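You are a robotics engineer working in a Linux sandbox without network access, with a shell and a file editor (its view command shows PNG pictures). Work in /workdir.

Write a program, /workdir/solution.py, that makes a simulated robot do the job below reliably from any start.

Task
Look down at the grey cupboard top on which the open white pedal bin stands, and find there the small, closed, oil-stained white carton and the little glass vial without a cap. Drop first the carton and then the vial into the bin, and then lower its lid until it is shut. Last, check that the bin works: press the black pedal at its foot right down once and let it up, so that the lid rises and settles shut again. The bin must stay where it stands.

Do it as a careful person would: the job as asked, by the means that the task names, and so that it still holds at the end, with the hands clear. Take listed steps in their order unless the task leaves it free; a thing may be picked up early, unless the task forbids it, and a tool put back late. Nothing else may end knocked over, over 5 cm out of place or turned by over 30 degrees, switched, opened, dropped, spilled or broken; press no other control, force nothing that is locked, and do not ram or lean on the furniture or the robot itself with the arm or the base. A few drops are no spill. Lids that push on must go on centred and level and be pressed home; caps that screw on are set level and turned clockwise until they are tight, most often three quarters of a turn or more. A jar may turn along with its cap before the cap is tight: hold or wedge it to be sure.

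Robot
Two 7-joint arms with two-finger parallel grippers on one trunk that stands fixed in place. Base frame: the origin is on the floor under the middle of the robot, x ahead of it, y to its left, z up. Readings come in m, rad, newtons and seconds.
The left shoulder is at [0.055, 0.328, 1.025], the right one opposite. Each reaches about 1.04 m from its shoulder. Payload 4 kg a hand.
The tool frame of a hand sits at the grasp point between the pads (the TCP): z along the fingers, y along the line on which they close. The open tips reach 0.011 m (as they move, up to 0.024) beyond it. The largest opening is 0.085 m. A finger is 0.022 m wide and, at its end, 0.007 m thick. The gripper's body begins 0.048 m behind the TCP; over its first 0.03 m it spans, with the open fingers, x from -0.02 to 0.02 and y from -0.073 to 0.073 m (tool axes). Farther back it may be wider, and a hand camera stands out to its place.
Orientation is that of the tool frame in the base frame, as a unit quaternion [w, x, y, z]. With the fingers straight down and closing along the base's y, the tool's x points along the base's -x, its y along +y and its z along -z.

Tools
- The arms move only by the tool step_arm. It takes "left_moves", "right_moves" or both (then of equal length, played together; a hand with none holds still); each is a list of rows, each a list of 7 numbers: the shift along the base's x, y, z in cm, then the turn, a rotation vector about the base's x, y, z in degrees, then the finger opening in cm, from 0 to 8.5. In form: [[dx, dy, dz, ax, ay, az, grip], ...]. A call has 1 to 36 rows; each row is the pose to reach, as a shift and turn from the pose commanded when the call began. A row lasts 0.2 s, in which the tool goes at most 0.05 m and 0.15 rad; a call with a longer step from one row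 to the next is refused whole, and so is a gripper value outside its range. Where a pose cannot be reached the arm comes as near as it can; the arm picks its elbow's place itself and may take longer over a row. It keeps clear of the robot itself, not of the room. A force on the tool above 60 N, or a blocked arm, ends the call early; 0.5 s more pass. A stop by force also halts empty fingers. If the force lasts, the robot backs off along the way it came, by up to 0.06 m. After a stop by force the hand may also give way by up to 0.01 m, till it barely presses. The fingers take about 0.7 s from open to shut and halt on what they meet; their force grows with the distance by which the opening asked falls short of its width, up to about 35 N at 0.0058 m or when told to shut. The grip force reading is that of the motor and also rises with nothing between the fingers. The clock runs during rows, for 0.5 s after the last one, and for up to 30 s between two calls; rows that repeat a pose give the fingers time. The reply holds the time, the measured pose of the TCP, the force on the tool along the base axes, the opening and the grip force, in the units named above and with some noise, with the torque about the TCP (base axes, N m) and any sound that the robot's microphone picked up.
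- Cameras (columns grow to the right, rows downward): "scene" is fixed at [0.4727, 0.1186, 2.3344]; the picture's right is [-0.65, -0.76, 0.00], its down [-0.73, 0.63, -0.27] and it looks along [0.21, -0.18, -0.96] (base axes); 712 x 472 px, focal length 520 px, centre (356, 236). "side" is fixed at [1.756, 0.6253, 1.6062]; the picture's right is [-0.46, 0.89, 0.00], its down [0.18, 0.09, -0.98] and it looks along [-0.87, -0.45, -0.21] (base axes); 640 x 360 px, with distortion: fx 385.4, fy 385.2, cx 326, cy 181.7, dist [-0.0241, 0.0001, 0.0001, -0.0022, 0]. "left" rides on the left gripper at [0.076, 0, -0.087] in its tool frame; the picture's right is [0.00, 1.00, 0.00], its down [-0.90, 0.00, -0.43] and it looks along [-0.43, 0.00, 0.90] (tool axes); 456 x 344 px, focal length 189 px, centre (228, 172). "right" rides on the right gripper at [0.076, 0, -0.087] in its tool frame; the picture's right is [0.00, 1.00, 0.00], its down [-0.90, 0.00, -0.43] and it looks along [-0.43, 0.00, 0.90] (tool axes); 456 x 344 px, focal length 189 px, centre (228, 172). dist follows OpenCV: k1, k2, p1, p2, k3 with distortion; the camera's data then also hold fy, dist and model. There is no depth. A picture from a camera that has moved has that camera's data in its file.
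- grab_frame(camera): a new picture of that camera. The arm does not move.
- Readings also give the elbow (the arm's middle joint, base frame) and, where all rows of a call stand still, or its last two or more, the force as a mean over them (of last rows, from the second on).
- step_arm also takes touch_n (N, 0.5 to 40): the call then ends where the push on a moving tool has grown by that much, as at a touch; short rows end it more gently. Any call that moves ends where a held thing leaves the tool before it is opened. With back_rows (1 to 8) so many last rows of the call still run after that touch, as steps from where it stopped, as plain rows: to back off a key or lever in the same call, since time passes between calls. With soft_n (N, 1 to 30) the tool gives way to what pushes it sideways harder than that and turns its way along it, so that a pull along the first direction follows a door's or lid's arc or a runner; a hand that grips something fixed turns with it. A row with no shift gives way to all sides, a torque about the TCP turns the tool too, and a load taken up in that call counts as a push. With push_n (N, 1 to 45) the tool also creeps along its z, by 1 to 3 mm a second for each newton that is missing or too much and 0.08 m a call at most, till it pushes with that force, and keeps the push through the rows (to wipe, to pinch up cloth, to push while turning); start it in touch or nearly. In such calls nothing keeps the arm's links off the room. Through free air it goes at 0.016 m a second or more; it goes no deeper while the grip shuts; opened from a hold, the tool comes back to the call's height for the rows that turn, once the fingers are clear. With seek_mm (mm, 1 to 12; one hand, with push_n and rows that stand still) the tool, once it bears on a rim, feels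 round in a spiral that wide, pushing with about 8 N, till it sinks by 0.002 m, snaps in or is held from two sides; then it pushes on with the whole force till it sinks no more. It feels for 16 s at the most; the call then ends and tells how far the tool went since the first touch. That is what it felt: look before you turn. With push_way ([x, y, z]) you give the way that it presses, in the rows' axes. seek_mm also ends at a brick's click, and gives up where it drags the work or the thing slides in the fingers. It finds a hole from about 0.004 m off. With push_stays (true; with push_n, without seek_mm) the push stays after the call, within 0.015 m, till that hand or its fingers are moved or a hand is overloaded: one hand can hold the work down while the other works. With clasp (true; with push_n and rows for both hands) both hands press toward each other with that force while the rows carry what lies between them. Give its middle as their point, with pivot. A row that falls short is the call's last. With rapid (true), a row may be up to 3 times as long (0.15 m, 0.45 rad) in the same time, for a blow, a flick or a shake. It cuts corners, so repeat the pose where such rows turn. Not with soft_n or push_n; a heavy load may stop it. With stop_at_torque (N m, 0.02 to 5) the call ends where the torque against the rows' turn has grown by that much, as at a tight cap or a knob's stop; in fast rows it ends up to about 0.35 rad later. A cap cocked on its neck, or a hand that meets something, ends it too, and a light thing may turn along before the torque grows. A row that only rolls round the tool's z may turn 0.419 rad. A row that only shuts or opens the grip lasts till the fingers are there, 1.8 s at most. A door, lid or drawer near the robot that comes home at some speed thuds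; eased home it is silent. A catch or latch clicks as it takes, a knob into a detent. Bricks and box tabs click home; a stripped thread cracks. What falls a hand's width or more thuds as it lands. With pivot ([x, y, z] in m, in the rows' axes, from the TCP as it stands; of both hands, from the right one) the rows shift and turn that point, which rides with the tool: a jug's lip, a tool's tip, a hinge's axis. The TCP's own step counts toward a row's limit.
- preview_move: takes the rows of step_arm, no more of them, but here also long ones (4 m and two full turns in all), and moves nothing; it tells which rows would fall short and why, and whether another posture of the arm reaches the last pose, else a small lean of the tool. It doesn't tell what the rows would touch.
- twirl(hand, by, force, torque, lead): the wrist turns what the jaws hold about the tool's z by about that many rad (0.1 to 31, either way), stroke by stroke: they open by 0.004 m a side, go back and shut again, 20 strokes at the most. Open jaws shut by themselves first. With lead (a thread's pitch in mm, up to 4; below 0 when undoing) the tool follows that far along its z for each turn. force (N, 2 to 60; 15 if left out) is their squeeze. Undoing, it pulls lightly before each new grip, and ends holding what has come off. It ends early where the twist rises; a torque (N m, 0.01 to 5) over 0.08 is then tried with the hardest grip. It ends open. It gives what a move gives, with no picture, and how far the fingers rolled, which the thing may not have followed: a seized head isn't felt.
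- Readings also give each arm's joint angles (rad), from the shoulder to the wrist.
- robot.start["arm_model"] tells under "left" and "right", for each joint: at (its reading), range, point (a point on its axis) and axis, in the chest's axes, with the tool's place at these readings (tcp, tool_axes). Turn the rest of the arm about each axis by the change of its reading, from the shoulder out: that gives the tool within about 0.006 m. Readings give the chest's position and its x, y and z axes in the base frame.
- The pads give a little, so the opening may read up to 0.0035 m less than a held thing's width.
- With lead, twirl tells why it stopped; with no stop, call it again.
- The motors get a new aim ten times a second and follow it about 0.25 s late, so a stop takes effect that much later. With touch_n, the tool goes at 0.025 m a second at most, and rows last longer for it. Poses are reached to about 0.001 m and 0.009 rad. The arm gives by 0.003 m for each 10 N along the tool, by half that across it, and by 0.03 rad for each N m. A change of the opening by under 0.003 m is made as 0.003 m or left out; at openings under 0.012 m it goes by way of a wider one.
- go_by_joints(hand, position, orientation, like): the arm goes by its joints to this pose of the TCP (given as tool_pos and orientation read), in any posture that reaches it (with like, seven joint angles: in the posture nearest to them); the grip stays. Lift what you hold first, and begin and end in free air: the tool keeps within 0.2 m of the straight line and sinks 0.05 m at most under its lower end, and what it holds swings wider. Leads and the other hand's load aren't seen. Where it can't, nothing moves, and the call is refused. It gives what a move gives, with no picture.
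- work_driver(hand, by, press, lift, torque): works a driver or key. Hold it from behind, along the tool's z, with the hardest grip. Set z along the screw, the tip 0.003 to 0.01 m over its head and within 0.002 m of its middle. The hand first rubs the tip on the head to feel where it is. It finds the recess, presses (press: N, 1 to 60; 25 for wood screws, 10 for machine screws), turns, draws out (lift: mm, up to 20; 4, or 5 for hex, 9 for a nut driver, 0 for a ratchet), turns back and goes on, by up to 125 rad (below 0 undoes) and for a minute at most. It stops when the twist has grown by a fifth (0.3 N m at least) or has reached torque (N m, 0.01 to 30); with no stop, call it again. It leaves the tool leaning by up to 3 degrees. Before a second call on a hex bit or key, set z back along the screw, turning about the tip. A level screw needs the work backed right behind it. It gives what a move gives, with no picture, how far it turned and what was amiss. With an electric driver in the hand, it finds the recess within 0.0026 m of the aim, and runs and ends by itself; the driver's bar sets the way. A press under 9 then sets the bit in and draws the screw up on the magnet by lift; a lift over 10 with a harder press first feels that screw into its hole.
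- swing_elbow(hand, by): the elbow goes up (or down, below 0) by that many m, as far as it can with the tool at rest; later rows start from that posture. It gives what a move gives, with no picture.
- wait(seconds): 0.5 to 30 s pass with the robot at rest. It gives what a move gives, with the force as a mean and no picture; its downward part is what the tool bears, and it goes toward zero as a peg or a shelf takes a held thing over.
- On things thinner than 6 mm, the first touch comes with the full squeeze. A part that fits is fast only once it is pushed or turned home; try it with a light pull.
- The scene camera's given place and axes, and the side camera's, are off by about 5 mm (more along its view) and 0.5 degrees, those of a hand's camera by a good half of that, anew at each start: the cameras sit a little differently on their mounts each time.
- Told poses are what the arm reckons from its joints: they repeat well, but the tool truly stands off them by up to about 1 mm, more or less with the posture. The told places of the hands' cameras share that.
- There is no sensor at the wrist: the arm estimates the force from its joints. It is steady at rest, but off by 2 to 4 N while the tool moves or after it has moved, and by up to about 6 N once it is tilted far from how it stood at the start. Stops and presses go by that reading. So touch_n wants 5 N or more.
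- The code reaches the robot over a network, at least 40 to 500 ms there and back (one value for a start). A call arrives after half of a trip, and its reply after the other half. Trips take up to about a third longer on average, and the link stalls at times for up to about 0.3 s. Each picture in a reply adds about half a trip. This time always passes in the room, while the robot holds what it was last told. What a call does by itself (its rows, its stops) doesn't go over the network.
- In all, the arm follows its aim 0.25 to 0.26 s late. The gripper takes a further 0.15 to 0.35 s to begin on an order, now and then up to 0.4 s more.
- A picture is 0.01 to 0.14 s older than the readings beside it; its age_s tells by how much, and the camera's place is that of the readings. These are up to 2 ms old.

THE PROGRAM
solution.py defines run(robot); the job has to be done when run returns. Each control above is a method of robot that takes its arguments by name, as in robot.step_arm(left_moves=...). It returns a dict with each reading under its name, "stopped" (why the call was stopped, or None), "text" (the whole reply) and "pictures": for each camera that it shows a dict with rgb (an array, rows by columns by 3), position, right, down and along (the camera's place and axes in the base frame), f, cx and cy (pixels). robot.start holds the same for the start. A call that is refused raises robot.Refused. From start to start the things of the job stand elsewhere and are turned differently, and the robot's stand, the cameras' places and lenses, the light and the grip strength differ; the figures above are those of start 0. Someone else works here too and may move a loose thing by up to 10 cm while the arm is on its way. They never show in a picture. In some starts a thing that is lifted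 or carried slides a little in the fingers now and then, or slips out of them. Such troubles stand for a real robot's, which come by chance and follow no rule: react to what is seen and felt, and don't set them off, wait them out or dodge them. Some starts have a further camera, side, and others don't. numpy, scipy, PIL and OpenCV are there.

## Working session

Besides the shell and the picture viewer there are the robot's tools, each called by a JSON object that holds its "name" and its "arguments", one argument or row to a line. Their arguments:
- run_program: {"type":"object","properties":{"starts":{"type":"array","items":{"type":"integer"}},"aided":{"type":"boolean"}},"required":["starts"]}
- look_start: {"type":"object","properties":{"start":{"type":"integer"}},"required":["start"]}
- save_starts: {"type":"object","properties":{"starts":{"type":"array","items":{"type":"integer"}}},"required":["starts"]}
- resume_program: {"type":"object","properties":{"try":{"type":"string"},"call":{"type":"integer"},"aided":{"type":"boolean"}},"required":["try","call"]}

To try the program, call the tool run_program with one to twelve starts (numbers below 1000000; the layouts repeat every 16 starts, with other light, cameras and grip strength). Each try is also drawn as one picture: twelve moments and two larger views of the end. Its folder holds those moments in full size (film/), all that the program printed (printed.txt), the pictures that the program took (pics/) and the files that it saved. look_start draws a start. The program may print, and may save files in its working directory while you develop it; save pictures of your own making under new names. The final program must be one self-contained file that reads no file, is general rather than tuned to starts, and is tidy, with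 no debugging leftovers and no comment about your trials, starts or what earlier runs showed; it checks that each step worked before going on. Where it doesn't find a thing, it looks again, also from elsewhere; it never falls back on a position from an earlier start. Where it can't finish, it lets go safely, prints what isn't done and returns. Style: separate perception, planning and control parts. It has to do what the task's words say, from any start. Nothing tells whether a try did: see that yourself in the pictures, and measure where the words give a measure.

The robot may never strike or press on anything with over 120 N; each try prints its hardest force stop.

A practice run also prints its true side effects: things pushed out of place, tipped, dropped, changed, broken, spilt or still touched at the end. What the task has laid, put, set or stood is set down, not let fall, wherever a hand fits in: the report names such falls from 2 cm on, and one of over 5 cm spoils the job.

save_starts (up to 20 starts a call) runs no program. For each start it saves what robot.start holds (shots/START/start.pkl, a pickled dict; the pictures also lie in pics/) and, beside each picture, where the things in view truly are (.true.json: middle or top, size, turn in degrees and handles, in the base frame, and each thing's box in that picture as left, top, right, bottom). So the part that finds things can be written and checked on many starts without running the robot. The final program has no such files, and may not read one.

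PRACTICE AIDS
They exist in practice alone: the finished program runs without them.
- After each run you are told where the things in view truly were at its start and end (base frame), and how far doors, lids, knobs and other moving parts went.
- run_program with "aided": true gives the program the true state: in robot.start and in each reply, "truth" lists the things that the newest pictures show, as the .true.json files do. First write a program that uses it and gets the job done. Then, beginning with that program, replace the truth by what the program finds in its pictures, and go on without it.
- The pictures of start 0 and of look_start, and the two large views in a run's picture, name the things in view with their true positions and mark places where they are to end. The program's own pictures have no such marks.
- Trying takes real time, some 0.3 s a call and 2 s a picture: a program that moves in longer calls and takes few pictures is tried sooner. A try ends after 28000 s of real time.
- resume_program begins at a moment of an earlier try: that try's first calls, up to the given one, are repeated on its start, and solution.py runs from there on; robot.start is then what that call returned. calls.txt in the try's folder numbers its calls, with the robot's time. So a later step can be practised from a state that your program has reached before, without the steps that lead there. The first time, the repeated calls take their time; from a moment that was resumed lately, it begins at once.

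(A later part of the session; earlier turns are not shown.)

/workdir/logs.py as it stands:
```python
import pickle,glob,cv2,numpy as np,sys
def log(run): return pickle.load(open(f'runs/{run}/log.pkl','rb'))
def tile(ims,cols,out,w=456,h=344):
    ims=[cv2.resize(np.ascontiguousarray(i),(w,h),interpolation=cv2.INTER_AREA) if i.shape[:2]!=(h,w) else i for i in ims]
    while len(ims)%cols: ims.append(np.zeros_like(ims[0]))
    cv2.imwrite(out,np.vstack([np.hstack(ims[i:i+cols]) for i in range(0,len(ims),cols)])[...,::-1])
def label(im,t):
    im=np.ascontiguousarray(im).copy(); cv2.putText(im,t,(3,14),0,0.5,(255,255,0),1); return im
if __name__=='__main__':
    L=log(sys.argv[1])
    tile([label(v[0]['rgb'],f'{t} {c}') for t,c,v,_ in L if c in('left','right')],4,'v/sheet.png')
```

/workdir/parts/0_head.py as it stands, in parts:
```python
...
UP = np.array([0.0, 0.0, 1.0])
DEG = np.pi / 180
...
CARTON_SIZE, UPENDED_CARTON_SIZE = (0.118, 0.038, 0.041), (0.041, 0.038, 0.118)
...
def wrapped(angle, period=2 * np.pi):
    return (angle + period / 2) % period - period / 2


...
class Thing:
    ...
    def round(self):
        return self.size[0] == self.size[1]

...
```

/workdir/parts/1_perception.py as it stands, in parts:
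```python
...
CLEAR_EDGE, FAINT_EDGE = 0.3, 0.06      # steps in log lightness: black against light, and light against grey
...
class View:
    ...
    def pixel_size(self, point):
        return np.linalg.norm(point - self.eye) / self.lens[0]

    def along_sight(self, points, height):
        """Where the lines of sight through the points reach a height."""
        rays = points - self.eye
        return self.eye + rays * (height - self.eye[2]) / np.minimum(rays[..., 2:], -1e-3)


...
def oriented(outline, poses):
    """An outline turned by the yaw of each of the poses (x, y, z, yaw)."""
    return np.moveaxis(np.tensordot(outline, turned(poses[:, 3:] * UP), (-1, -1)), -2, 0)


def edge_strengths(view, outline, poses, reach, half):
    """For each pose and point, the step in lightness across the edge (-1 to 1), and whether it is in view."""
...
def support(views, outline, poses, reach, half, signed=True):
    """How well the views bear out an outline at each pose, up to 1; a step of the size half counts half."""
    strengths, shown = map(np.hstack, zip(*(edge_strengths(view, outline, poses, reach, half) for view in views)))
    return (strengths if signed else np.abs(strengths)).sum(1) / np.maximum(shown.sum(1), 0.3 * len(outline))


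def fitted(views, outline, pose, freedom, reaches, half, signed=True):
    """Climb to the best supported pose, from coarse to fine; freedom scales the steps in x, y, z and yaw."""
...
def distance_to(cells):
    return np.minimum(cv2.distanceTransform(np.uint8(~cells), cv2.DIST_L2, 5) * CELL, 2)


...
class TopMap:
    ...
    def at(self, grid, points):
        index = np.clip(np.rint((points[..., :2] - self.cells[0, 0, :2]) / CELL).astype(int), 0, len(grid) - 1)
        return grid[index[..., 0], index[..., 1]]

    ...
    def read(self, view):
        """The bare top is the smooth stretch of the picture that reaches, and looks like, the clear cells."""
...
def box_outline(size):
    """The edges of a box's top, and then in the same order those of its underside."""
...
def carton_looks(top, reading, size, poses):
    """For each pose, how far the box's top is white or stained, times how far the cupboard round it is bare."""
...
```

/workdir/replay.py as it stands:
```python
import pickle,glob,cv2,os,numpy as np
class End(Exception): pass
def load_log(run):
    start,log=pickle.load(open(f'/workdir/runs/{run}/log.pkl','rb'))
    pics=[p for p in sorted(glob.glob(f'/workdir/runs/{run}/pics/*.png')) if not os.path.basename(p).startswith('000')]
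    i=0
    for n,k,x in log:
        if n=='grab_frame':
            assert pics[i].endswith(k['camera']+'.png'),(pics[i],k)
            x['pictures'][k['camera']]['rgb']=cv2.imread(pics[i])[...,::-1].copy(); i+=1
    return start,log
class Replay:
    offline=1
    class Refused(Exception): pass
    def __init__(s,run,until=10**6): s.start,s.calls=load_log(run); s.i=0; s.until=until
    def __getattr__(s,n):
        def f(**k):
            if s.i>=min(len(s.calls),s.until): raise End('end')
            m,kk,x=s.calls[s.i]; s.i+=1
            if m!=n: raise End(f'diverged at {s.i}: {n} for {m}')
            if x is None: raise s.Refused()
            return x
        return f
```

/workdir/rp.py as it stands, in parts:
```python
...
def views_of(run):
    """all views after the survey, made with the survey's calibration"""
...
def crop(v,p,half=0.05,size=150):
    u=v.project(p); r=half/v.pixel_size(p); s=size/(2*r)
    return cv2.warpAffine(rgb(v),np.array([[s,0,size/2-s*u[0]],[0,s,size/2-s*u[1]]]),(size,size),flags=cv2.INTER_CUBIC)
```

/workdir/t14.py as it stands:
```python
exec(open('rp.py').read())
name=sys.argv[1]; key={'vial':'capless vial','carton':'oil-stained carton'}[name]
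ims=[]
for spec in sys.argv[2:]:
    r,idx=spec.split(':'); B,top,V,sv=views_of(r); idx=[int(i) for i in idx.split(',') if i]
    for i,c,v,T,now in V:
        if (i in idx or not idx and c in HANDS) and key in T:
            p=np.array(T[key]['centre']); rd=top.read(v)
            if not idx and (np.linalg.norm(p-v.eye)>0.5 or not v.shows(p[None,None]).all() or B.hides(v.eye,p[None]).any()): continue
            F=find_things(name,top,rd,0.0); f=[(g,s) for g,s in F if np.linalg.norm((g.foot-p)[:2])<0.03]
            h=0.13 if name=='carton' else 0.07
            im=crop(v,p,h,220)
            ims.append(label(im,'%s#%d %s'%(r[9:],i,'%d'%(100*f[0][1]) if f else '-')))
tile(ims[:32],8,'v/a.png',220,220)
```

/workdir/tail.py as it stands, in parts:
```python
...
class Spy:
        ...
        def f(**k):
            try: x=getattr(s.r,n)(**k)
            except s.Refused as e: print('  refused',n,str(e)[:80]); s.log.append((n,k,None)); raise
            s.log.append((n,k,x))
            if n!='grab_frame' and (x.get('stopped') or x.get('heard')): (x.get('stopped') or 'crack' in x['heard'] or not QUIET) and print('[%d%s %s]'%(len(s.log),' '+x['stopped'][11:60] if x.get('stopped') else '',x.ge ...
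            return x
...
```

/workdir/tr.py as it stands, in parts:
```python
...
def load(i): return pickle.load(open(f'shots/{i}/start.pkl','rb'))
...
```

{"name": "run_program", "arguments": {
  "starts": [80,81,82,85,86,87,91,92],
  "aided": true
}}

```text
start 80: the program ran to its end; ended at 649 s after 254 calls; force stops 0; side effects: none; picture: runs/022_start80/film.png
truly, at the start (base frame, m): oil-stained carton middle [0.62, 0.297, 0.88], turned 140.0 degrees; bin top [0.692, -0.02, 0.884], turned -135.0 degrees; capless vial middle [0.65, -0.382, 0.877], turned 141.0 degrees; pedal bin lid middle [0.797, -0.125, 1.334], turned to 94.0 degrees (shut 0.0, open 94.0); pedal middle [0.586, 0.086, 0.899], turned to -0.0 degrees (shut 0.0, open 6.0); carton lid middle [0.62, 0.297, 0.902], turned to -0.0 degrees (shut 0.0, open 165.0)
truly, at the end (base frame, m): oil-stained carton middle [0.708, -0.065, 0.906], turned -119.0 degrees; bin top [0.692, -0.02, 0.884], turned -135.0 degrees; capless vial middle [0.63, -0.147, 0.867], turned 79.0 degrees; pedal bin lid middle [0.797, -0.125, 1.334], turned to 94.0 degrees (shut 0.0, open 94.0); pedal middle [0.586, 0.086, 0.899], turned to -0.0 degrees (shut 0.0, open 6.0); pedal bin middle [0.692, -0.02, 1.032], turned -135.0 degrees; box of nitrile gloves middle [0.852, -0.25, 0.893], turned -90.0 degrees; roll of bin bags middle [0.881, 0.05, 0.886], turned -86.0 degrees
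truly, parts that move: pedal bin lid turns from 0 (shut) to 94 (open) degrees: 94 at the start, 94 to 94 on the way, 94 at the end; pedal turns from 0 (shut) to 6 (open) degrees: -0 at the start, -0 to -0 on the way, -0 at the end; carton lid turns from 0 (shut) to 165 (open) degrees: -0 at the start, -0 to -0 on the way, -0 at the end; sample box lid turns from 0 (shut) to 115 (open) degrees: -0 at the start, -0 to -0 on the way, -0 at the end
bin 0.694 -0.019 0.859 135.3; #28 carton 0.622 0.298 50 0.72(6); T 0.620 0.297 0.880 y140 t0 r0.325; #31 c l 1.4; grip 0.74 0.82  23.1N; 
DROP r0.28 #54 carton 0.742 0.195 149 0.80(3); T 0.740 0.195 0.880 y59 t0 r0.219; #57 c l 1.4; grip 0.86 0.49  18.5N; 
DROP r0.15 #109 carton 0.820 0.204 170 0.47(11); T 0.816 0.204 0.882 y-100 t180 r0.254; #112 c l 7.0; NOGRIP 0.32 0.31  0.0N; #149 carton 0.821 0.204 -10 0.43(10); T 0.816 0.204 0.882 y-100 t180 r0.254; #152 c l 7.7; grip 0.36 0.32  18.0N; 
DROP up0.15 #202 carton 0.826 0.214 -6 0.42(10); T 0.823 0.214 0.882 y-97 t180 r0.266; #205 c l 8.5; grip 0.28 0.29  18.5N; OK; #234 vial 0.653 -0.381 0 0.74(6); T 0.650 -0.382 0.877 y141 t0 r0.365; #237 v r 1.8; grip 0.77 0.85  42.7N; 
DROP r0.14 #254 vial 0.634 -0.143 1 ALT 0.52(3); T 0.630 -0.147 0.867 y79 t92 r0.143; TROUBLE there is no free way to the vial;

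start 81: the program ran to its end; ended at 605 s after 231 calls; force stops 0; side effects: capless vial on the floor; picture: runs/022_start81/film.png
truly, at the start (base frame, m): oil-stained carton middle [0.606, -0.112, 0.88], turned 74.0 degrees; capless vial middle [0.619, -0.713, 0.877], turned -113.0 degrees; pedal bin lid middle [0.785, -0.465, 1.334], turned to 94.0 degrees (shut 0.0, open 94.0); pedal middle [0.574, -0.254, 0.899], turned to -0.0 degrees (shut 0.0, open 6.0); pedal bin middle [0.68, -0.36, 1.032], turned -135.0 degrees; carton lid middle [0.606, -0.112, 0.902], turned to -0.0 degrees (shut 0.0, open 165.0)
truly, at the end (base frame, m): oil-stained carton middle [0.772, -0.179, 0.882], turned -78.0 degrees; bin top [0.68, -0.36, 0.884], turned -135.0 degrees; capless vial middle [0.96, -1.257, 0.007], turned 144.0 degrees; pedal bin lid middle [0.785, -0.465, 1.334], turned to 94.0 degrees (shut 0.0, open 94.0); pedal middle [0.574, -0.254, 0.899], turned to -0.0 degrees (shut 0.0, open 6.0); pedal bin middle [0.68, -0.36, 1.032], turned -135.0 degrees
truly, parts that move: pedal bin lid turns from 0 (shut) to 94 (open) degrees: 94 at the start, 94 to 94 on the way, 94 at the end; pedal turns from 0 (shut) to 6 (open) degrees: -0 at the start, -0 to -0 on the way, -0 at the end; carton lid turns from 0 (shut) to 165 (open) degrees: -0 at the start, -0 to -0 on the way, -0 at the end; sample box lid turns from 0 (shut) to 115 (open) degrees: -0 at the start, -0 to -0 on the way, -0 at the end
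bin 0.682 -0.360 0.861 135.2; #31 carton 0.606 -0.112 165 0.86(6); T 0.606 -0.112 0.880 y74 t0 r0.260; #39 c r 0.7; grip 0.82 0.80  18.8N; 
DROP r0.22 #131 carton None 0.21(19); T 0.772 -0.179 0.882 y-78 t180 r0.202; unseen; TROUBLE the carton was not found; #140 vial 0.620 -0.713 0 0.73(6); T 0.619 -0.713 0.877 y-113 t0 r0.359; #143 v r 1.4; grip 0.80 0.82  28.7N; 
DROP r0.30 #225 vial None 0.19(17); T 0.960 -1.257 0.007 y144 t92 r0.939; unseen; TROUBLE the vial was not found;

start 82: the program ran to its end; ended at 725 s after 266 calls; force stops 0; side effects: none; picture: runs/022_start82/film.png
truly, at the start (base frame, m): oil-stained carton middle [0.585, 0.474, 0.88], turned 59.0 degrees; bin top [0.635, 0.08, 0.884], turned -135.0 degrees; capless vial middle [0.595, -0.211, 0.877], turned -83.0 degrees; pedal bin lid middle [0.74, -0.025, 1.334], turned to 94.0 degrees (shut 0.0, open 94.0); pedal middle [0.529, 0.186, 0.899], turned to -0.0 degrees (shut 0.0, open 6.0); carton lid middle [0.585, 0.474, 0.902], turned to -0.0 degrees (shut 0.0, open 165.0); pedal bin middle [0.635, 0.08, 1.032], turned -135.0 degrees
truly, at the end (base frame, m): oil-stained carton middle [0.72, 0.221, 0.879], turned -112.0 degrees; bin top [0.635, 0.08, 0.884], turned -135.0 degrees; capless vial middle [0.618, 0.078, 0.891], turned -2.0 degrees; pedal bin lid middle [0.74, -0.025, 1.334], turned to 94.0 degrees (shut 0.0, open 94.0); pedal middle [0.529, 0.186, 0.899], turned to -0.0 degrees (shut 0.0, open 6.0); pedal bin middle [0.635, 0.08, 1.032], turned -135.0 degrees; spray bottle trigger middle [0.52, -0.828, 1.045], turned to -0.0 degrees (shut 0.0, open 20.0)
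truly, parts that move: pedal bin lid turns from 0 (shut) to 94 (open) degrees: 94 at the start, 94 to 94 on the way, 94 at the end; pedal turns from 0 (shut) to 6 (open) degrees: -0 at the start, -0 to -0 on the way, -0 at the end; carton lid turns from 0 (shut) to 165 (open) degrees: -0 at the start, -0 to -0 on the way, -0 at the end; spray bottle trigger turns from 0 (shut) to 20 (open) degrees: -0 at the start, -0 to -0 on the way, -0 at the end; sample box lid turns from 0 (shut) to 115 (open) degrees: -0 at the start, -0 to -0 on the way, -0 at the end
bin 0.637 0.078 0.861 134.5; #30 carton 0.585 0.474 149 0.80(6); T 0.585 0.474 0.880 y59 t0 r0.400; #33 c l 1.0; grip 0.77 0.76  11.1N; 
DROP r0.38 #56 carton 0.660 0.411 173 0.66(3); T 0.659 0.412 0.880 y83 t0 r0.335; #59 c l 0.8; grip 0.75 0.74  11.2N; 
DROP up0.69 #80 carton 0.687 0.405 169 0.61(2); T 0.687 0.405 0.880 y79 t0 r0.331; #83 c l 1.2; grip 0.63 0.63  11.2N; 
DROP r0.21 #169 carton None 0.16(17); T 0.720 0.221 0.879 y-112 t90 r0.166; unseen; TROUBLE the carton was not found; #180 vial 0.596 -0.211 0 0.77(6); T 0.595 -0.211 0.877 y-83 t0 r0.292; #187 v r 1.8; grip 0.81 0.72  20.7N; 
DROP up0.08 #204 vial 0.739 -0.296 144 ALT 0.58(3); T 0.737 -0.296 0.867 y-126 t92 r0.387; #207 v r 5.0; NOGRIP 0.60 0.53  0.1N; #214 vial 0.740 -0.298 139 ALT 0.54(2); T 0.737 -0.296 0.867 y-126 t92 r0.387; #217 v r 5.0; grip 0.61 0.55  20.2N; 
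DROP r0.18 #234 vial 0.664 -0.153 0 0.77(3); T 0.664 -0.163 0.867 y-20 t92 r0.242; #237 v r 2.0; NOGRIP 0.58 -  0.0N; #244 vial 0.663 -0.152 0 0.80(2); T 0.664 -0.163 0.867 y-20 t92 r0.242; #247 v r 2.0; grip 0.57 -  21.1N; OK;

start 85: the program ran to its end; ended at 606 s after 230 calls; force stops 0; side effects: none; picture: runs/022_start85/film.png
truly, at the start (base frame, m): oil-stained carton middle [0.557, 0.076, 0.88], turned 53.0 degrees; capless vial middle [0.636, -0.513, 0.877], turned -129.0 degrees; pedal bin lid middle [0.812, -0.253, 1.334], turned to 94.0 degrees (shut 0.0, open 94.0); pedal middle [0.52, -0.191, 0.899], turned to -0.0 degrees (shut 0.0, open 6.0); pedal bin middle [0.667, -0.222, 1.032], turned -102.0 degrees; carton lid middle [0.557, 0.076, 0.902], turned to -0.0 degrees (shut 0.0, open 165.0)
truly, at the end (base frame, m): oil-stained carton middle [0.712, -0.044, 0.878], turned -74.0 degrees; bin top [0.667, -0.222, 0.884], turned -102.0 degrees; capless vial middle [0.681, -0.224, 0.891], turned 87.0 degrees; pedal bin lid middle [0.812, -0.253, 1.334], turned to 94.0 degrees (shut 0.0, open 94.0); pedal middle [0.52, -0.191, 0.899], turned to -0.0 degrees (shut 0.0, open 6.0); pedal bin middle [0.667, -0.222, 1.032], turned -102.0 degrees
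truly, parts that move: pedal bin lid turns from 0 (shut) to 94 (open) degrees: 94 at the start, 94 to 94 on the way, 94 at the end; pedal turns from 0 (shut) to 6 (open) degrees: -0 at the start, -0 to -0 on the way, -0 at the end; carton lid turns from 0 (shut) to 165 (open) degrees: -0 at the start, -0 to 2.7 on the way, 2.7 at the end; rear dust flap turns from 0 (shut) to 150 (open) degrees: -0 at the start, -0 to 112.7 on the way, 112.7 at the end; front dust flap turns from 0 (shut) to 150 (open) degrees: 118 at the start, 118 to 118 on the way, 118 at the end; sample box lid turns from 0 (shut) to 115 (open) degrees: -0 at the start, -0 to -0 on the way, -0 at the end
bin 0.670 -0.223 0.858 167.3; #29 carton 0.558 0.078 142 0.77(6); T 0.557 0.076 0.880 y53 t0 r0.320; #33 c r 1.3; grip 0.83 0.81  17.5N; 
DROP r0.26 #56 carton 0.559 0.210 68 0.77(3); T 0.557 0.208 0.882 y157 t180 r0.445; #59 c r 1.5; grip 0.71 0.70  16.3N; 
DROP r0.20 #146 carton None -(18); T 0.712 -0.044 0.878 y-74 t89 r0.184; unseen; TROUBLE the carton was not found; #153 vial 0.638 -0.513 0 0.76(6); T 0.636 -0.513 0.877 y-129 t0 r0.292; #156 v r 0.6; grip 0.82 0.66  30.9N; 
DROP up0.63 #173 vial 0.507 -0.494 0 0.74(3); T 0.512 -0.497 0.867 y-91 t92 r0.317; #176 v r 0.5; NOGRIP 0.62  0.1N; #181 vial 0.507 -0.494 0 0.74(2); T 0.512 -0.497 0.867 y-91 t92 r0.317; #184 v r 0.5; grip 0.66 0.65  31.1N; 
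DROP r0.15 #201 vial 0.644 -0.466 151 ALT 0.66(3); T 0.641 -0.467 0.867 y-104 t92 r0.246; #204 v r 0.5; NOGRIP 0.62 0.68  0.0N; #211 vial 0.646 -0.468 0 0.70(2); T 0.641 -0.467 0.867 y-104 t92 r0.246; #214 v r 0.5; grip 0.68 0.68  30.9N; OK;

start 86: the program ran to its end; ended at 701 s after 269 calls; force stops 0; side effects: capless vial on the floor; picture: runs/022_start86/film.png
truly, at the start (base frame, m): oil-stained carton middle [0.615, 0.203, 0.88], turned -148.0 degrees; bin top [0.68, -0.096, 0.884], turned -135.0 degrees; capless vial middle [0.595, -0.368, 0.877], turned 170.0 degrees; pedal bin lid middle [0.785, -0.201, 1.334], turned to 94.0 degrees (shut 0.0, open 94.0); pedal middle [0.574, 0.01, 0.899], turned to -0.0 degrees (shut 0.0, open 6.0); carton lid middle [0.615, 0.203, 0.902], turned to -0.0 degrees (shut 0.0, open 165.0); pedal bin middle [0.68, -0.096, 1.032], turned -135.0 degrees
truly, at the end (base frame, m): oil-stained carton middle [0.714, -0.121, 0.903], turned 29.0 degrees; bin top [0.68, -0.096, 0.884], turned -135.0 degrees; pedal bin lid middle [0.785, -0.201, 1.334], turned to 94.0 degrees (shut 0.0, open 94.0); pedal middle [0.574, 0.01, 0.899], turned to -0.0 degrees (shut 0.0, open 6.0); pedal bin middle [0.68, -0.096, 1.032], turned -135.0 degrees
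truly, parts that move: pedal bin lid turns from 0 (shut) to 94 (open) degrees: 94 at the start, 94 to 94 on the way, 94 at the end; pedal turns from 0 (shut) to 6 (open) degrees: -0 at the start, -0 to -0 on the way, -0 at the end; carton lid turns from 0 (shut) to 165 (open) degrees: -0 at the start, -0 to 10.4 on the way, 0.1 at the end; spray bottle trigger turns from 0 (shut) to 20 (open) degrees: -0 at the start, -0 to -0 on the way, -0 at the end; sample box lid turns from 0 (shut) to 115 (open) degrees: -0 at the start, -0 to -0 on the way, -0 at the end
bin 0.680 -0.097 0.861 134.5; #29 carton 0.615 0.203 122 0.77(6); T 0.615 0.203 0.880 y-148 t0 r0.307; #32 c l 1.4; grip 0.84 0.82  10.7N; 
DROP up0.89 #61 carton 0.621 0.079 147 0.58(6); T 0.620 0.080 0.882 y58 t180 r0.187; #64 c l 5.5; grip 0.59 0.59  11.1N; 
DROP up0.68 #87 carton 0.696 0.207 147 0.57(3); T 0.696 0.208 0.879 y57 t90 r0.305; #90 c l 1.3; grip 0.55 0.70  19.7N; 
DROP up0.85 #136 carton 0.726 0.167 171 0.54(11); T 0.730 0.165 0.879 y79 t90 r0.267; #139 c l 1.5; grip 0.49 0.30  19.9N; OK; #165 vial 0.594 -0.368 0 0.79(6); T 0.595 -0.368 0.877 y170 t0 r0.284; #172 v r 1.4; grip 0.83 0.81  19.2N; 
DROP up0.54 #189 vial 0.502 -0.351 0 0.73(3); T 0.503 -0.352 0.877 y165 t0 r0.310; #192 v r 1.3; grip 0.84 0.79  19.6N; 
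DROP up0.05 #264 vial None 0.25(18); T None; unseen; TROUBLE the vial was not found;

start 87: the program ran to its end; ended at 638 s after 234 calls; force stops 0; side effects: none; picture: runs/022_start87/film.png
truly, at the start (base frame, m): oil-stained carton middle [0.628, 0.34, 0.88], turned -120.0 degrees; bin top [0.654, 0.08, 0.884], turned -135.0 degrees; capless vial middle [0.636, -0.135, 0.877], turned 71.0 degrees; pedal bin lid middle [0.759, -0.025, 1.334], turned to 94.0 degrees (shut 0.0, open 94.0); pedal middle [0.548, 0.186, 0.899], turned to -0.0 degrees (shut 0.0, open 6.0); carton lid middle [0.628, 0.34, 0.902], turned to -0.0 degrees (shut 0.0, open 165.0); pedal bin middle [0.654, 0.08, 1.032], turned -135.0 degrees
truly, at the end (base frame, m): oil-stained carton middle [0.663, 0.077, 0.903], turned 26.0 degrees; bin top [0.654, 0.08, 0.884], turned -135.0 degrees; capless vial middle [0.655, 0.148, 0.901], turned -128.0 degrees; pedal bin lid middle [0.759, -0.025, 1.334], turned to 94.0 degrees (shut 0.0, open 94.0); pedal middle [0.548, 0.186, 0.899], turned to -0.0 degrees (shut 0.0, open 6.0); pedal bin middle [0.654, 0.08, 1.032], turned -135.0 degrees; spray bottle trigger middle [0.52, -0.828, 1.045], turned to -0.0 degrees (shut 0.0, open 20.0)
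truly, parts that move: pedal bin lid turns from 0 (shut) to 94 (open) degrees: 94 at the start, 94 to 94 on the way, 94 at the end; pedal turns from 0 (shut) to 6 (open) degrees: -0 at the start, -0 to -0 on the way, -0 at the end; carton lid turns from 0 (shut) to 165 (open) degrees: -0 at the start, -0 to 0.3 on the way, 0.3 at the end; spray bottle trigger turns from 0 (shut) to 20 (open) degrees: -0 at the start, -0 to -0 on the way, -0 at the end; sample box lid turns from 0 (shut) to 115 (open) degrees: -0 at the start, -0 to -0 on the way, -0 at the end; right supply cupboard door turns from 0 (shut) to 105 (open) degrees: 0 at the start, 0 to 0 on the way, 0 at the end
bin 0.654 0.079 0.862 134.0; #28 carton 0.627 0.341 150 0.78(6); T 0.628 0.340 0.880 y-120 t0 r0.262; #31 c l 0.8; grip 0.74 0.78  15.7N; 
DROP up0.41 #52 carton 0.638 0.335 154 0.79(2); T 0.641 0.333 0.880 y-116 t0 r0.254; #55 c l 0.7; grip 0.74 0.72  14.6N; 
DROP up0.75 #76 carton 0.670 0.332 144 0.71(2); T 0.672 0.331 0.880 y-127 t0 r0.252; #79 c l 0.8; grip 0.72 0.69  14.4N; 
DROP up0.49 #132 carton 0.689 0.362 161 0.42(11); T 0.694 0.360 0.879 y-110 t90 r0.283; #135 c l 1.3; grip 0.40 0.34  23.9N; OK; #163 vial 0.636 -0.135 0 0.56(6); T 0.636 -0.135 0.877 y71 t0 r0.215; #166 v r 2.2; grip 0.83 0.76  24.9N; 
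DROP up0.81 #183 vial 0.565 -0.096 0 0.71(3); T 0.565 -0.097 0.877 y107 t0 r0.198; #186 v r 1.3; grip 0.77 0.79  25.1N; 
DROP up0.53 #201 vial 0.596 -0.059 0 0.78(2); T 0.596 -0.058 0.877 y176 t180 r0.149; #205 v r 2.4; NOGRIP 0.69 0.50  0.0N; #212 vial 0.595 -0.058 0 0.81(2); T 0.596 -0.058 0.877 y176 t180 r0.149; #215 v r 2.4; grip 0.70 0.48  24.5N; OK;

start 91: the program ran to its end; ended at 423 s after 151 calls; force stops 0; side effects: capless vial on the floor; picture: runs/022_start91/film.png
truly, at the start (base frame, m): oil-stained carton middle [0.877, -0.13, 0.88], turned 27.0 degrees; capless vial middle [0.506, -0.472, 0.877], turned 175.0 degrees; pedal bin lid middle [0.703, -0.526, 1.334], turned to 94.0 degrees (shut 0.0, open 94.0); pedal middle [0.703, -0.228, 0.899], turned to -0.0 degrees (shut 0.0, open 6.0); pedal bin middle [0.703, -0.378, 1.032], turned 180.0 degrees
truly, at the end (base frame, m): oil-stained carton middle [0.935, -0.082, 0.879], turned -26.0 degrees; bin top [0.703, -0.378, 0.884], turned 180.0 degrees; capless vial middle [-0.014, -0.538, 0.007], turned 68.0 degrees; pedal bin lid middle [0.703, -0.526, 1.334], turned to 94.0 degrees (shut 0.0, open 94.0); pedal middle [0.703, -0.228, 0.899], turned to -0.0 degrees (shut 0.0, open 6.0); pedal bin middle [0.703, -0.378, 1.032], turned 180.0 degrees
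truly, parts that move: pedal bin lid turns from 0 (shut) to 94 (open) degrees: 94 at the start, 94 to 94 on the way, 94 at the end; pedal turns from 0 (shut) to 6 (open) degrees: -0 at the start, -0 to -0 on the way, -0 at the end; carton lid turns from 0 (shut) to 165 (open) degrees: -0 at the start, -0 to 1.4 on the way, 1.4 at the end; rear dust flap turns from 0 (shut) to 150 (open) degrees: -0 at the start, -0 to -0 on the way, 0 at the end; sample box lid turns from 0 (shut) to 115 (open) degrees: -0 at the start, -0 to -0 on the way, -0 at the end
bin 0.706 -0.379 0.861 90.4; #30 carton 0.877 -0.129 117 0.66(6); T 0.877 -0.130 0.880 y27 t0 r0.302; #33 c r 6.0; grip 0.64 0.51  30.5N; 
DROP up0.23 #54 carton 0.934 -0.083 62 0.55(2); T 0.935 -0.082 0.879 y-26 t90 r0.375; TROUBLE there is no free way to the carton; #58 vial 0.506 -0.471 0 0.74(6); T 0.506 -0.472 0.877 y175 t0 r0.220; #61 v r 0.8; grip 0.78 0.61  35.1N; 
DROP up0.85 #147 vial None 0.25(17); T -0.014 -0.538 0.007 y68 t92 r0.737; unseen; TROUBLE the vial was not found;

start 92: the program ran to its end; ended at 651 s after 264 calls; force stops 0; side effects: none; picture: runs/022_start92/film.png
truly, at the start (base frame, m): oil-stained carton middle [0.649, 0.278, 0.88], turned -60.0 degrees; bin top [0.68, -0.045, 0.884], turned -135.0 degrees; capless vial middle [0.645, -0.342, 0.877], turned -20.0 degrees; pedal bin lid middle [0.785, -0.15, 1.334], turned to 94.0 degrees (shut 0.0, open 94.0); pedal middle [0.574, 0.061, 0.899], turned to -0.0 degrees (shut 0.0, open 6.0); carton lid middle [0.649, 0.278, 0.902], turned to -0.0 degrees (shut 0.0, open 165.0)
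truly, at the end (base frame, m): oil-stained carton middle [0.702, -0.046, 0.904], turned -130.0 degrees; bin top [0.68, -0.045, 0.884], turned -135.0 degrees; capless vial middle [0.707, -0.178, 0.867], turned 86.0 degrees; pedal bin lid middle [0.785, -0.15, 1.334], turned to 94.0 degrees (shut 0.0, open 94.0); pedal middle [0.574, 0.061, 0.899], turned to -0.0 degrees (shut 0.0, open 6.0); pedal bin middle [0.68, -0.045, 1.032], turned -135.0 degrees; carton lid middle [0.702, -0.046, 0.926], turned to -0.0 degrees (shut 0.0, open 165.0); box of nitrile gloves middle [0.84, -0.275, 0.893], turned -90.0 degrees; roll of bin bags middle [0.869, 0.025, 0.886], turned -86.0 degrees
truly, parts that move: pedal bin lid turns from 0 (shut) to 94 (open) degrees: 94 at the start, 94 to 94 on the way, 94 at the end; pedal turns from 0 (shut) to 6 (open) degrees: -0 at the start, -0 to -0 on the way, -0 at the end; carton lid turns from 0 (shut) to 165 (open) degrees: -0 at the start, -0 to 1.6 on the way, -0 at the end; sample box lid turns from 0 (shut) to 115 (open) degrees: -0 at the start, -0 to -0 on the way, -0 at the end
bin 0.681 -0.044 0.861 134.3; #28 carton 0.651 0.278 31 0.59(6); T 0.649 0.278 0.880 y-60 t0 r0.324; #31 c l 1.4; grip 0.56 0.75  21.3N; [45 row 6 (left hand): the held thing left the tool;  thud] 
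DROP r0.22 #54 carton 0.716 0.231 158 0.75(3); T 0.714 0.231 0.880 y-112 t0 r0.277; #57 c l 1.3; grip 0.81 0.81  21.7N; [70 row 5 (left hand): the held thing left the tool;  ] LOST-LIFT; #76 carton 0.727 0.225 159 0.70(2); T 0.725 0.225 0.880 y-111 t0 r0.273; #79 c l 1.3; grip 0.75 0.78  21.5N; 
DROP r0.19 #115 carton 0.773 0.112 123 0.54(6); T 0.771 0.112 0.880 y-147 t0 r0.180; #118 c l 2.2; grip 0.48 0.64  21.9N; OK; #147 vial 0.646 -0.341 0 0.76(6); T 0.645 -0.342 0.877 y-20 t0 r0.300; #150 v r 1.7; grip 0.78 0.79  41.8N; 
DROP up0.38 #165 vial 0.692 -0.347 0 0.63(2); T 0.690 -0.348 0.867 y-86 t92 r0.304; #168 v r 2.2; NOGRIP 0.56  0.1N; #173 vial 0.691 -0.346 -2 ALT 0.56(2); T 0.690 -0.348 0.867 y-86 t92 r0.304; #176 v r 2.2; grip 0.67 0.56  41.8N; [184 row 9 (right hand): the held thing left the tool; thud] 
DROP r0.16 #193 vial 0.691 -0.182 0 0.75(3); T 0.707 -0.176 0.867 y111 t92 r0.134; #196 v r 6.3; NOGRIP 0.47  0.0N; #232 vial 0.683 -0.180 0 0.41(10); T 0.707 -0.176 0.867 y111 t92 r0.134; #236 v r 6.4; NOGRIP 0.53 0.50  0.2N; #248 vial 0.692 -0.179 0 0.52(2); T 0.698 -0.178 0.867 y86 t92 r0.135; #252 v r 7.2; NOGRIP 0.62 0.55  0.1N; #264 vial 0.708 -0.177 165 ALT 0.52(2); T 0.707 -0.178 0.867 y86 t92 r0.136; TROUBLE there is no free way to the vial;
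```

```bash
cd /workdir && cat > ds.py <<'E'
"""cache per run: bin, top, views with truth"""
exec(open('rp.py').read())
import glob,os
from multiprocessing import Pool
KEY={'vial':'capless vial','carton':'oil-stained carton'}
def runs(pats): return [r[5:] for r in sorted(sum([glob.glob('runs/'+a) for a in pats],[])) if os.path.exists(r+'/log.pkl')]
def truth_of(B,T,name):
    t=T.get(KEY[name])
    if not t: return None
    p=np.array(t['centre'])
    return None if np.linalg.norm((p-B.foot)[:2])<0.12 or p[2]>0.95 or p[2]<0.8 else t
E
python3 t14.py carton 022_start81: 022_start82: 022_start85: > /dev/null; python3 - <<'E'
import re
s=open('/workdir/t14.py').read()
s=s.replace("ims.append(label(","if idx or not f or f[0][1]<0.45: ims.append(label(")
s=s.replace("if not idx and (","if not idx and (p[2]>0.95 or p[2]<0.8 or np.linalg.norm((p-B.foot)[:2])<0.12 or ")
s=s.replace("im=crop(v,p,h,220)","im=crop(v,p,h,180)").replace("tile(ims[:32],8,'v/a.png',220,220)","print(len(ims)); ims=[ims[int(i)] for i in np.linspace(0,len(ims)-1,min(len(ims),40))]; tile(ims,10,'v/a.png',180,180)")
open('/workdir/t14.py','w').write(s)
E
python3 t14.py carton 022_start80: 022_start81: 022_start82: 022_start85: 022_start86: 022_start87:
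```

```text
58
```

View /workdir/v/a.png

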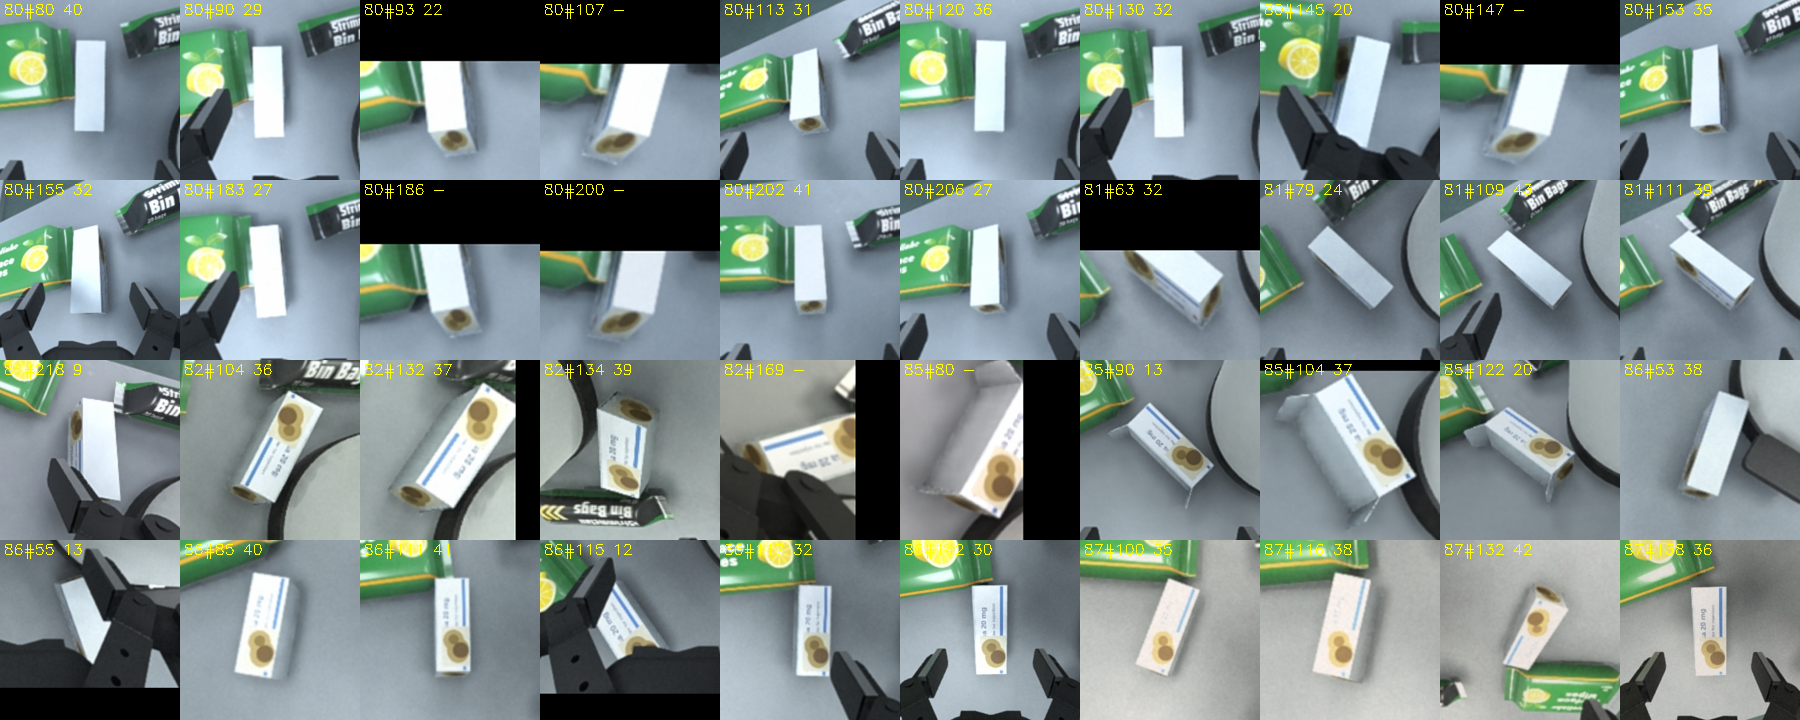

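```bash
cd /workdir && cat > t15.py <<'E'
exec(open('ds.py').read())
def zones(top,reading,size,poses):
    view, feet, height = reading.view, poses[:, None, :3], top.bin.foot[2]
    upper, lower = np.split(oriented(box_outline(size), poses), 2, axis=1)
    facing = ((view.eye - feet) * lower[:, :, 2]).sum(-1, keepdims=True) > 0
    margin = 0.01 + 4 * view.pixel_size(poses[0, :3])
    outer = view.along_sight(feet + np.where(facing, lower[:, :, 0], upper[:, :, 0]) - margin * upper[:, :, 1], height)
    inner = view.along_sight(feet + upper[:, :, 0] * (0.65, 0.65, 1), height)
    return inner,outer
def relaxed(top,rd,size,poses):
    inner,outer=zones(top,rd,size,poses)
    tint=top.at(rd.tint,inner); l=top.at(rd.lightness,inner)
    ok=np.maximum((l>np.median(top.at(rd.lightness,outer),1)[:,None]+0.03)&(np.abs(tint).max(-1)<0.1),tint[...,0]>0.08)
    room=np.where(rd.bare,1,np.where(rd.seen&(rd.lightness>0.05),0.2,0.7))
    return (top.at(rd.seen&~rd.bare,inner)*ok).mean(1)*top.at(room,outer).mean(1)
def one(r):
    B,top,V,sv=views_of(r); out=[]; seen=[]
    for i,c,v,T,now in sv[-8:]+V:
        if c=='side' or (c=='scene' and i<sv[-2][0]): continue
        t=truth_of(B,T,'carton'); p=np.array(t['centre']) if t else np.zeros(3)
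        if any(np.linalg.norm(v.eye-e)<0.01 and np.linalg.norm(p-q)<0.01 for e,q in seen): continue
        seen.append((v.eye,p))
        rd=top.read(v)
        pale=(distance_to(rd.bare|~rd.seen|top.at_bin)>0.008)&(rd.lightness>-0.05)
        mid=top.cells[::3,::3][pale[::3,::3]]
        if not len(mid): continue
        for size in (CARTON_SIZE,UPENDED_CARTON_SIZE):
            o=box_outline(size); up=np.split(o,2)[0]
            pl=v.along_sight(mid,B.foot[2]+size[2])-size[2]*UP
            poses=np.array([(*a,y) for a in pl for y in np.arange(0,180,12)*DEG])
            s=relaxed(top,rd,size,poses)*(top.at(top.beyond,poses)<0.01)
            b=np.argsort(-s)[:800]; poses=poses[b]; s=s[b]*support([v],o,poses,0.006,FAINT_EDGE,False)
            for _ in range(3):
                if s.max()<=0.05: break
                q=poses[s.argmax()]; s[np.linalg.norm(poses[:,:3]-q[:3],axis=1)<0.06]=0
                q,e=fitted([v],o,q,(1,1,0,2/size[0]),(0.006,0.003,0.0015),FAINT_EDGE,False)
                inner,outer=zones(top,rd,size,q[None]); inner,outer=inner[0],outer[0]
                st,sh=edge_strengths(v,o,q[None],0.0015,FAINT_EDGE)
                g=Thing('carton',q[:3],q[3],size)
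                d=dict(run=r,i=i,cam=c,size=size,pose=q,e=e,st=st[0],sh=sh[0],old=carton_looks(top,rd,size,q[None])[0]*e*(1 if size==CARTON_SIZE else .7),dist=np.linalg.norm(q[:3]-v.eye),t=t,err=np.linalg.norm((q[:3]-p)[:2]),im=crop(v,g.middle,0.13,120))
                for nm,z in (('i',inner),('o',outer)):
                    for k,a in (('seen',rd.seen),('bare',rd.bare),('l',rd.lightness),('tint',rd.tint),('bey',top.beyond),('bin',top.at_bin),('clear',top.clear)): d[nm+k]=top.at(a,z)
                out.append(d)
    return out
R=runs(['016_*','019_start7[05]','022_*','014_*'])
with Pool(2) as P: D=sum(P.map(one,R,1),[])
pickle.dump(D,open('cf.pkl','wb')); print(len(D))
E
OMP_NUM_THREADS=1 OPENBLAS_NUM_THREADS=1 timeout 3000 python3 t15.py
```

```text
3527
```

```bash
cd /workdir && cat > t16.py <<'E'
exec(open('ds.py').read())
D=pickle.load(open('cf.pkl','rb'))
def lab(d):
    t=d['t']
    if t is None or d['err']>0.11: return 0
    up=t['centre'][2]>0.905
    if d['err']<0.012 and (d['size']!=CARTON_SIZE)==up and (up or abs(wrapped(d['pose'][3]-(t['yaw']+90)*DEG,np.pi))<0.15): return 1
    return -1
def feats(d):
    n=len(d['st'])//2; st,sh=d['st'],d['sh']; f={}
    f['e']=d['e']; f['eu']=np.abs(st[:n]).sum()/max(sh[:n].sum(),.6*n); f['es']=st[:n].sum()/max(sh[:n].sum(),.6*n); f['shown']=sh[:n].mean()
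    il,ol,it,ot=d['il'],d['ol'],d['itint'],d['otint']; ins=d['iseen']&~d['ibare']
    stain=it[:,0]>0.08
    f['inb']=ins.mean()
    f['white']=(ins&(((il>np.median(ol)+0.03)&(np.abs(it).max(-1)<0.1))|stain)).mean()
    f['green']=(it[:,1]>0.06).mean(); f['blue']=(it[:,2]>0.1).mean(); f['dark']=((il<-0.15)&~stain).mean()
    nb=d['oseen']&~d['obare']&(d['obey']<-0.02)
    f['bare']=d['obare'].mean(); f['unseen']=(~nb&~d['obare']).mean()
    neutral=np.abs(ot).max(-1)<0.07
    f['owhite']=(nb&neutral&(ol>0.03)).mean(); f['ogrey']=(nb&neutral&(ol<=0.03)&(ol>-0.6)).mean(); f['oblack']=(nb&neutral&(ol<=-0.6)).mean(); f['ocol']=(nb&~neutral).mean()
    f['bey']=np.clip(d['ibey'].max()+0.03,0,0.05)*20
    return f
for d in D: d['y']=lab(d); d['f']=feats(d)
def report(score,tag,sheet=False):
    for d in D: d['s']=score(d)
    for kind,sel in (('near',lambda d:d['dist']<0.45),('far',lambda d:d['dist']>=0.45)):
        tp=np.array([d['s'] for d in D if sel(d) and d['y']==1 and d['f']['shown']>0.8]); fp=np.sort([d['s'] for d in D if sel(d) and d['y']==0])[::-1]
        print(tag,kind,len(tp),'TP pct',np.percentile(tp,[0,2,5,10,25,50]).round(2),'FP',fp[[0,1,2,5,10,20]].round(2))
    from collections import defaultdict
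    G=defaultdict(list)
    for d in D:
        if d['y'] and d['dist']<0.45: G[d['run'],d['i']].append(d)
    bad=[(k,round(max(d['s'] for d in g),2)) for k,g in G.items() if max(g,key=lambda d:d['s'])['y']==-1 and max(d['s'] for d in g)>0.4]
    print('  wrong fit best:',len(bad),'of',len(G),bad[:8])
    if sheet:
        F=sorted([d for d in D if d['y']==0],key=lambda d:-d['s']); T=sorted([d for d in D if d['y']==1 and d['f']['shown']>0.8 and d['dist']<0.45],key=lambda d:d['s'])
        tile([label(d['im'].copy(),'%s#%d %d%s'%(d['run'][9:],d['i'],d['s']*100,'' if d['size']==CARTON_SIZE else 'U')) for d in [d for d in F if d['dist']<.45][:12]+[d for d in F if d['dist']>=.45][:12]+T[:12]],12,'v/a.png',120,120)
if __name__=='__main__':
    report(lambda d:d['old'],'old')
    K=list(D[0]['f']); 
    for y in (1,0):
        X=np.array([[d['f'][k] for k in K] for d in D if d['y']==y and d['dist']<0.45 and (d['f']['shown']>0.8 and d['old']<0.5 if y else d['f']['e']*d['f']['white']>0.4)])
        print(y,len(X)); print(' '.join('%s %.2f/%.2f/%.2f'%(k,*np.percentile(X[:,j],[5,50,95])) for j,k in enumerate(K)))
    def s1(d):
        f=d['f']; return (1 if d['size']==CARTON_SIZE else .7)*(f['e']+max(f['es'],0))/2*f['white']*(f['bare']+0.85*f['ogrey']+0.7*(f['unseen']+f['oblack'])+0.4*f['ocol'])
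    report(s1,'s1',True)
E
python3 t16.py
```

```text
old near 177 TP pct [0.13 0.25 0.29 0.36 0.47 0.66] FP [0.38 0.38 0.38 0.37 0.36 0.33]
old far 89 TP pct [0.15 0.35 0.38 0.49 0.58 0.68] FP [0.45 0.45 0.44 0.4  0.36 0.35]
  wrong fit best: 8 of 215 [(('016_start50', 53), np.float64(0.61)), (('016_start50', 55), np.float64(0.65)), (('016_start50', 59), np.float64(0.46)), (('016_start50', 61), np.float64(0.64)), (('019_start70', 52), np.float64(0.45)), (('019_start70', 54), np.float64(0.57)), (('019_start70', 58), np.float64(0.42)), (('019_start70', 60), np.float64(0.45))]
1 52
e 0.68/0.77/0.87 eu 0.72/0.81/0.88 es 0.37/0.77/0.88 shown 0.88/1.00/1.00 inb 0.84/1.00/1.00 white 0.82/1.00/1.00 green 0.00/0.00/0.09 blue 0.00/0.00/0.12 dark 0.00/0.00/0.00 bare 0.27/0.46/0.69 unseen 0.00/0.00/0.34 owhite 0.00/0.00/0.02 ogrey 0.07/0.29/0.54 oblack 0.00/0.00/0.11 ocol 0.00/0.11/0.29 bey 0.00/0.00/0.00
0 471
e 0.44/0.54/0.66 eu 0.41/0.56/0.74 es -0.09/0.19/0.53 shown 0.64/1.00/1.00 inb 0.82/1.00/1.00 white 0.68/0.93/1.00 green 0.00/0.00/0.00 blue 0.00/0.00/0.14 dark 0.00/0.04/0.42 bare 0.00/0.39/0.64 unseen 0.00/0.25/0.55 owhite 0.00/0.18/0.44 ogrey 0.00/0.09/0.32 oblack 0.00/0.00/0.05 ocol 0.00/0.05/0.26 bey 0.00/0.00/1.00
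s1 near 177 TP pct [0.42 0.45 0.49 0.52 0.63 0.77] FP [0.42 0.37 0.36 0.35 0.33 0.32]
s1 far 89 TP pct [0.45 0.54 0.64 0.67 0.73 0.77] FP [0.58 0.46 0.46 0.43 0.41 0.4 ]
  wrong fit best: 9 of 215 [(('016_start50', 53), np.float64(0.51)), (('016_start50', 55), np.float64(0.54)), (('016_start50', 59), np.float64(0.45)), (('016_start50', 61), np.float64(0.51)), (('016_start51', 62), np.float64(0.45)), (('019_start70', 52), np.float64(0.49)), (('019_start70', 54), np.float64(0.46)), (('019_start70', 60), np.float64(0.42))]
```

View /workdir/v/a.png

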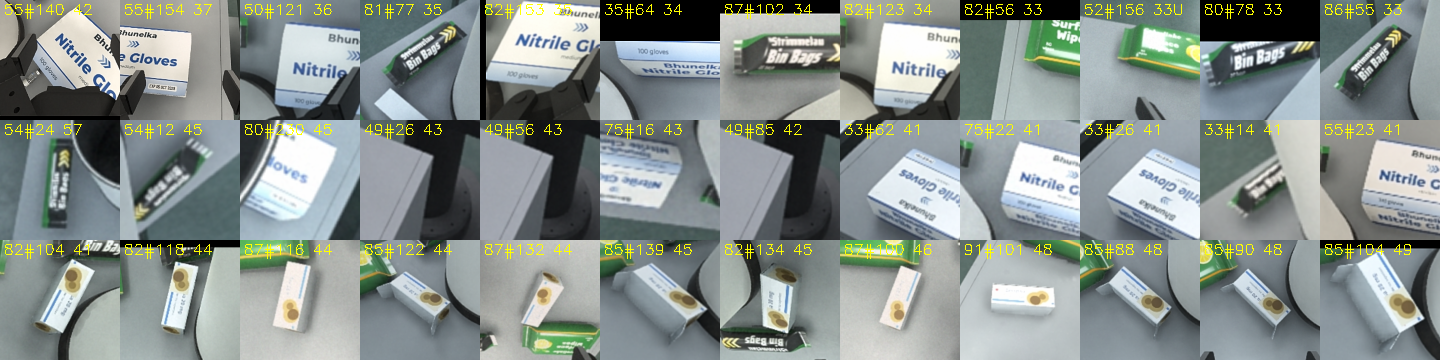

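```bash
cd /workdir && cat > t17.py <<'E'
__name__='x'
exec(open('t16.py').read())
def mk(wu,ws,gr,un,col,wh,dark):
    def s(d):
        f=d['f']
        return (1 if d['size']==CARTON_SIZE else .7)*((1-wu-ws)*f['e']+wu*f['eu']+ws*f['es'])*max(f['white']-dark*f['dark'],0)*max(f['bare']+gr*(f['ogrey']+f['oblack'])+un*f['unseen']+col*f['ocol']+wh*f['owhite'],0)
    return s
for a in [(0,.5,.85,.7,.4,0,1),(0,.33,.85,.7,.85,-1,1),(.67,.33,.85,.7,.85,-1,1),(.5,.5,.8,.8,.8,-1,1),(.7,.3,.8,.8,.8,-1,1),(0,.3,.8,.8,.8,-1,1),(0,.3,.8,.8,.8,-1,0)]:
    report(mk(*a),str(a))
report(mk(0,.3,.8,.8,.8,-1,1),'x',True)
E
python3 t17.py | grep -v "wrong fit" | cut -c1-170
```

```text
(0, 0.5, 0.85, 0.7, 0.4, 0, 1) near 177 TP pct [0.43 0.45 0.48 0.52 0.63 0.77] FP [0.41 0.36 0.35 0.33 0.31 0.3 ]
(0, 0.5, 0.85, 0.7, 0.4, 0, 1) far 89 TP pct [0.43 0.54 0.64 0.67 0.73 0.77] FP [0.46 0.43 0.42 0.41 0.41 0.4 ]
(0, 0.33, 0.85, 0.7, 0.85, -1, 1) near 177 TP pct [0.46 0.49 0.53 0.57 0.69 0.78] FP [0.48 0.42 0.37 0.34 0.32 0.3 ]
(0, 0.33, 0.85, 0.7, 0.85, -1, 1) far 89 TP pct [0.46 0.6  0.63 0.67 0.73 0.77] FP [0.54 0.52 0.51 0.48 0.47 0.44]
(0.67, 0.33, 0.85, 0.7, 0.85, -1, 1) near 177 TP pct [0.49 0.51 0.57 0.59 0.71 0.79] FP [0.48 0.42 0.42 0.36 0.34 0.31]
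(0.67, 0.33, 0.85, 0.7, 0.85, -1, 1) far 89 TP pct [0.51 0.62 0.65 0.69 0.75 0.79] FP [0.55 0.54 0.53 0.5  0.48 0.46]
(0.5, 0.5, 0.8, 0.8, 0.8, -1, 1) near 177 TP pct [0.45 0.48 0.51 0.54 0.68 0.78] FP [0.5  0.44 0.43 0.38 0.33 0.3 ]
(0.5, 0.5, 0.8, 0.8, 0.8, -1, 1) far 89 TP pct [0.49 0.58 0.66 0.7  0.76 0.79] FP [0.53 0.52 0.51 0.5  0.48 0.46]
(0.7, 0.3, 0.8, 0.8, 0.8, -1, 1) near 177 TP pct [0.49 0.51 0.57 0.6  0.69 0.78] FP [0.5  0.45 0.43 0.4  0.35 0.32]
(0.7, 0.3, 0.8, 0.8, 0.8, -1, 1) far 89 TP pct [0.51 0.62 0.67 0.7  0.76 0.79] FP [0.53 0.52 0.51 0.51 0.49 0.47]
(0, 0.3, 0.8, 0.8, 0.8, -1, 1) near 177 TP pct [0.46 0.5  0.54 0.57 0.68 0.77] FP [0.5  0.45 0.38 0.35 0.34 0.32]
(0, 0.3, 0.8, 0.8, 0.8, -1, 1) far 89 TP pct [0.46 0.63 0.65 0.68 0.72 0.77] FP [0.52 0.52 0.52 0.49 0.48 0.45]
(0, 0.3, 0.8, 0.8, 0.8, -1, 0) near 177 TP pct [0.46 0.51 0.55 0.57 0.68 0.77] FP [0.52 0.45 0.41 0.39 0.38 0.35]
(0, 0.3, 0.8, 0.8, 0.8, -1, 0) far 89 TP pct [0.48 0.63 0.65 0.68 0.72 0.77] FP [0.6  0.52 0.52 0.5  0.49 0.47]
x near 177 TP pct [0.46 0.5  0.54 0.57 0.68 0.77] FP [0.5  0.45 0.38 0.35 0.34 0.32]
x far 89 TP pct [0.46 0.63 0.65 0.68 0.72 0.77] FP [0.52 0.52 0.52 0.49 0.48 0.45]
```

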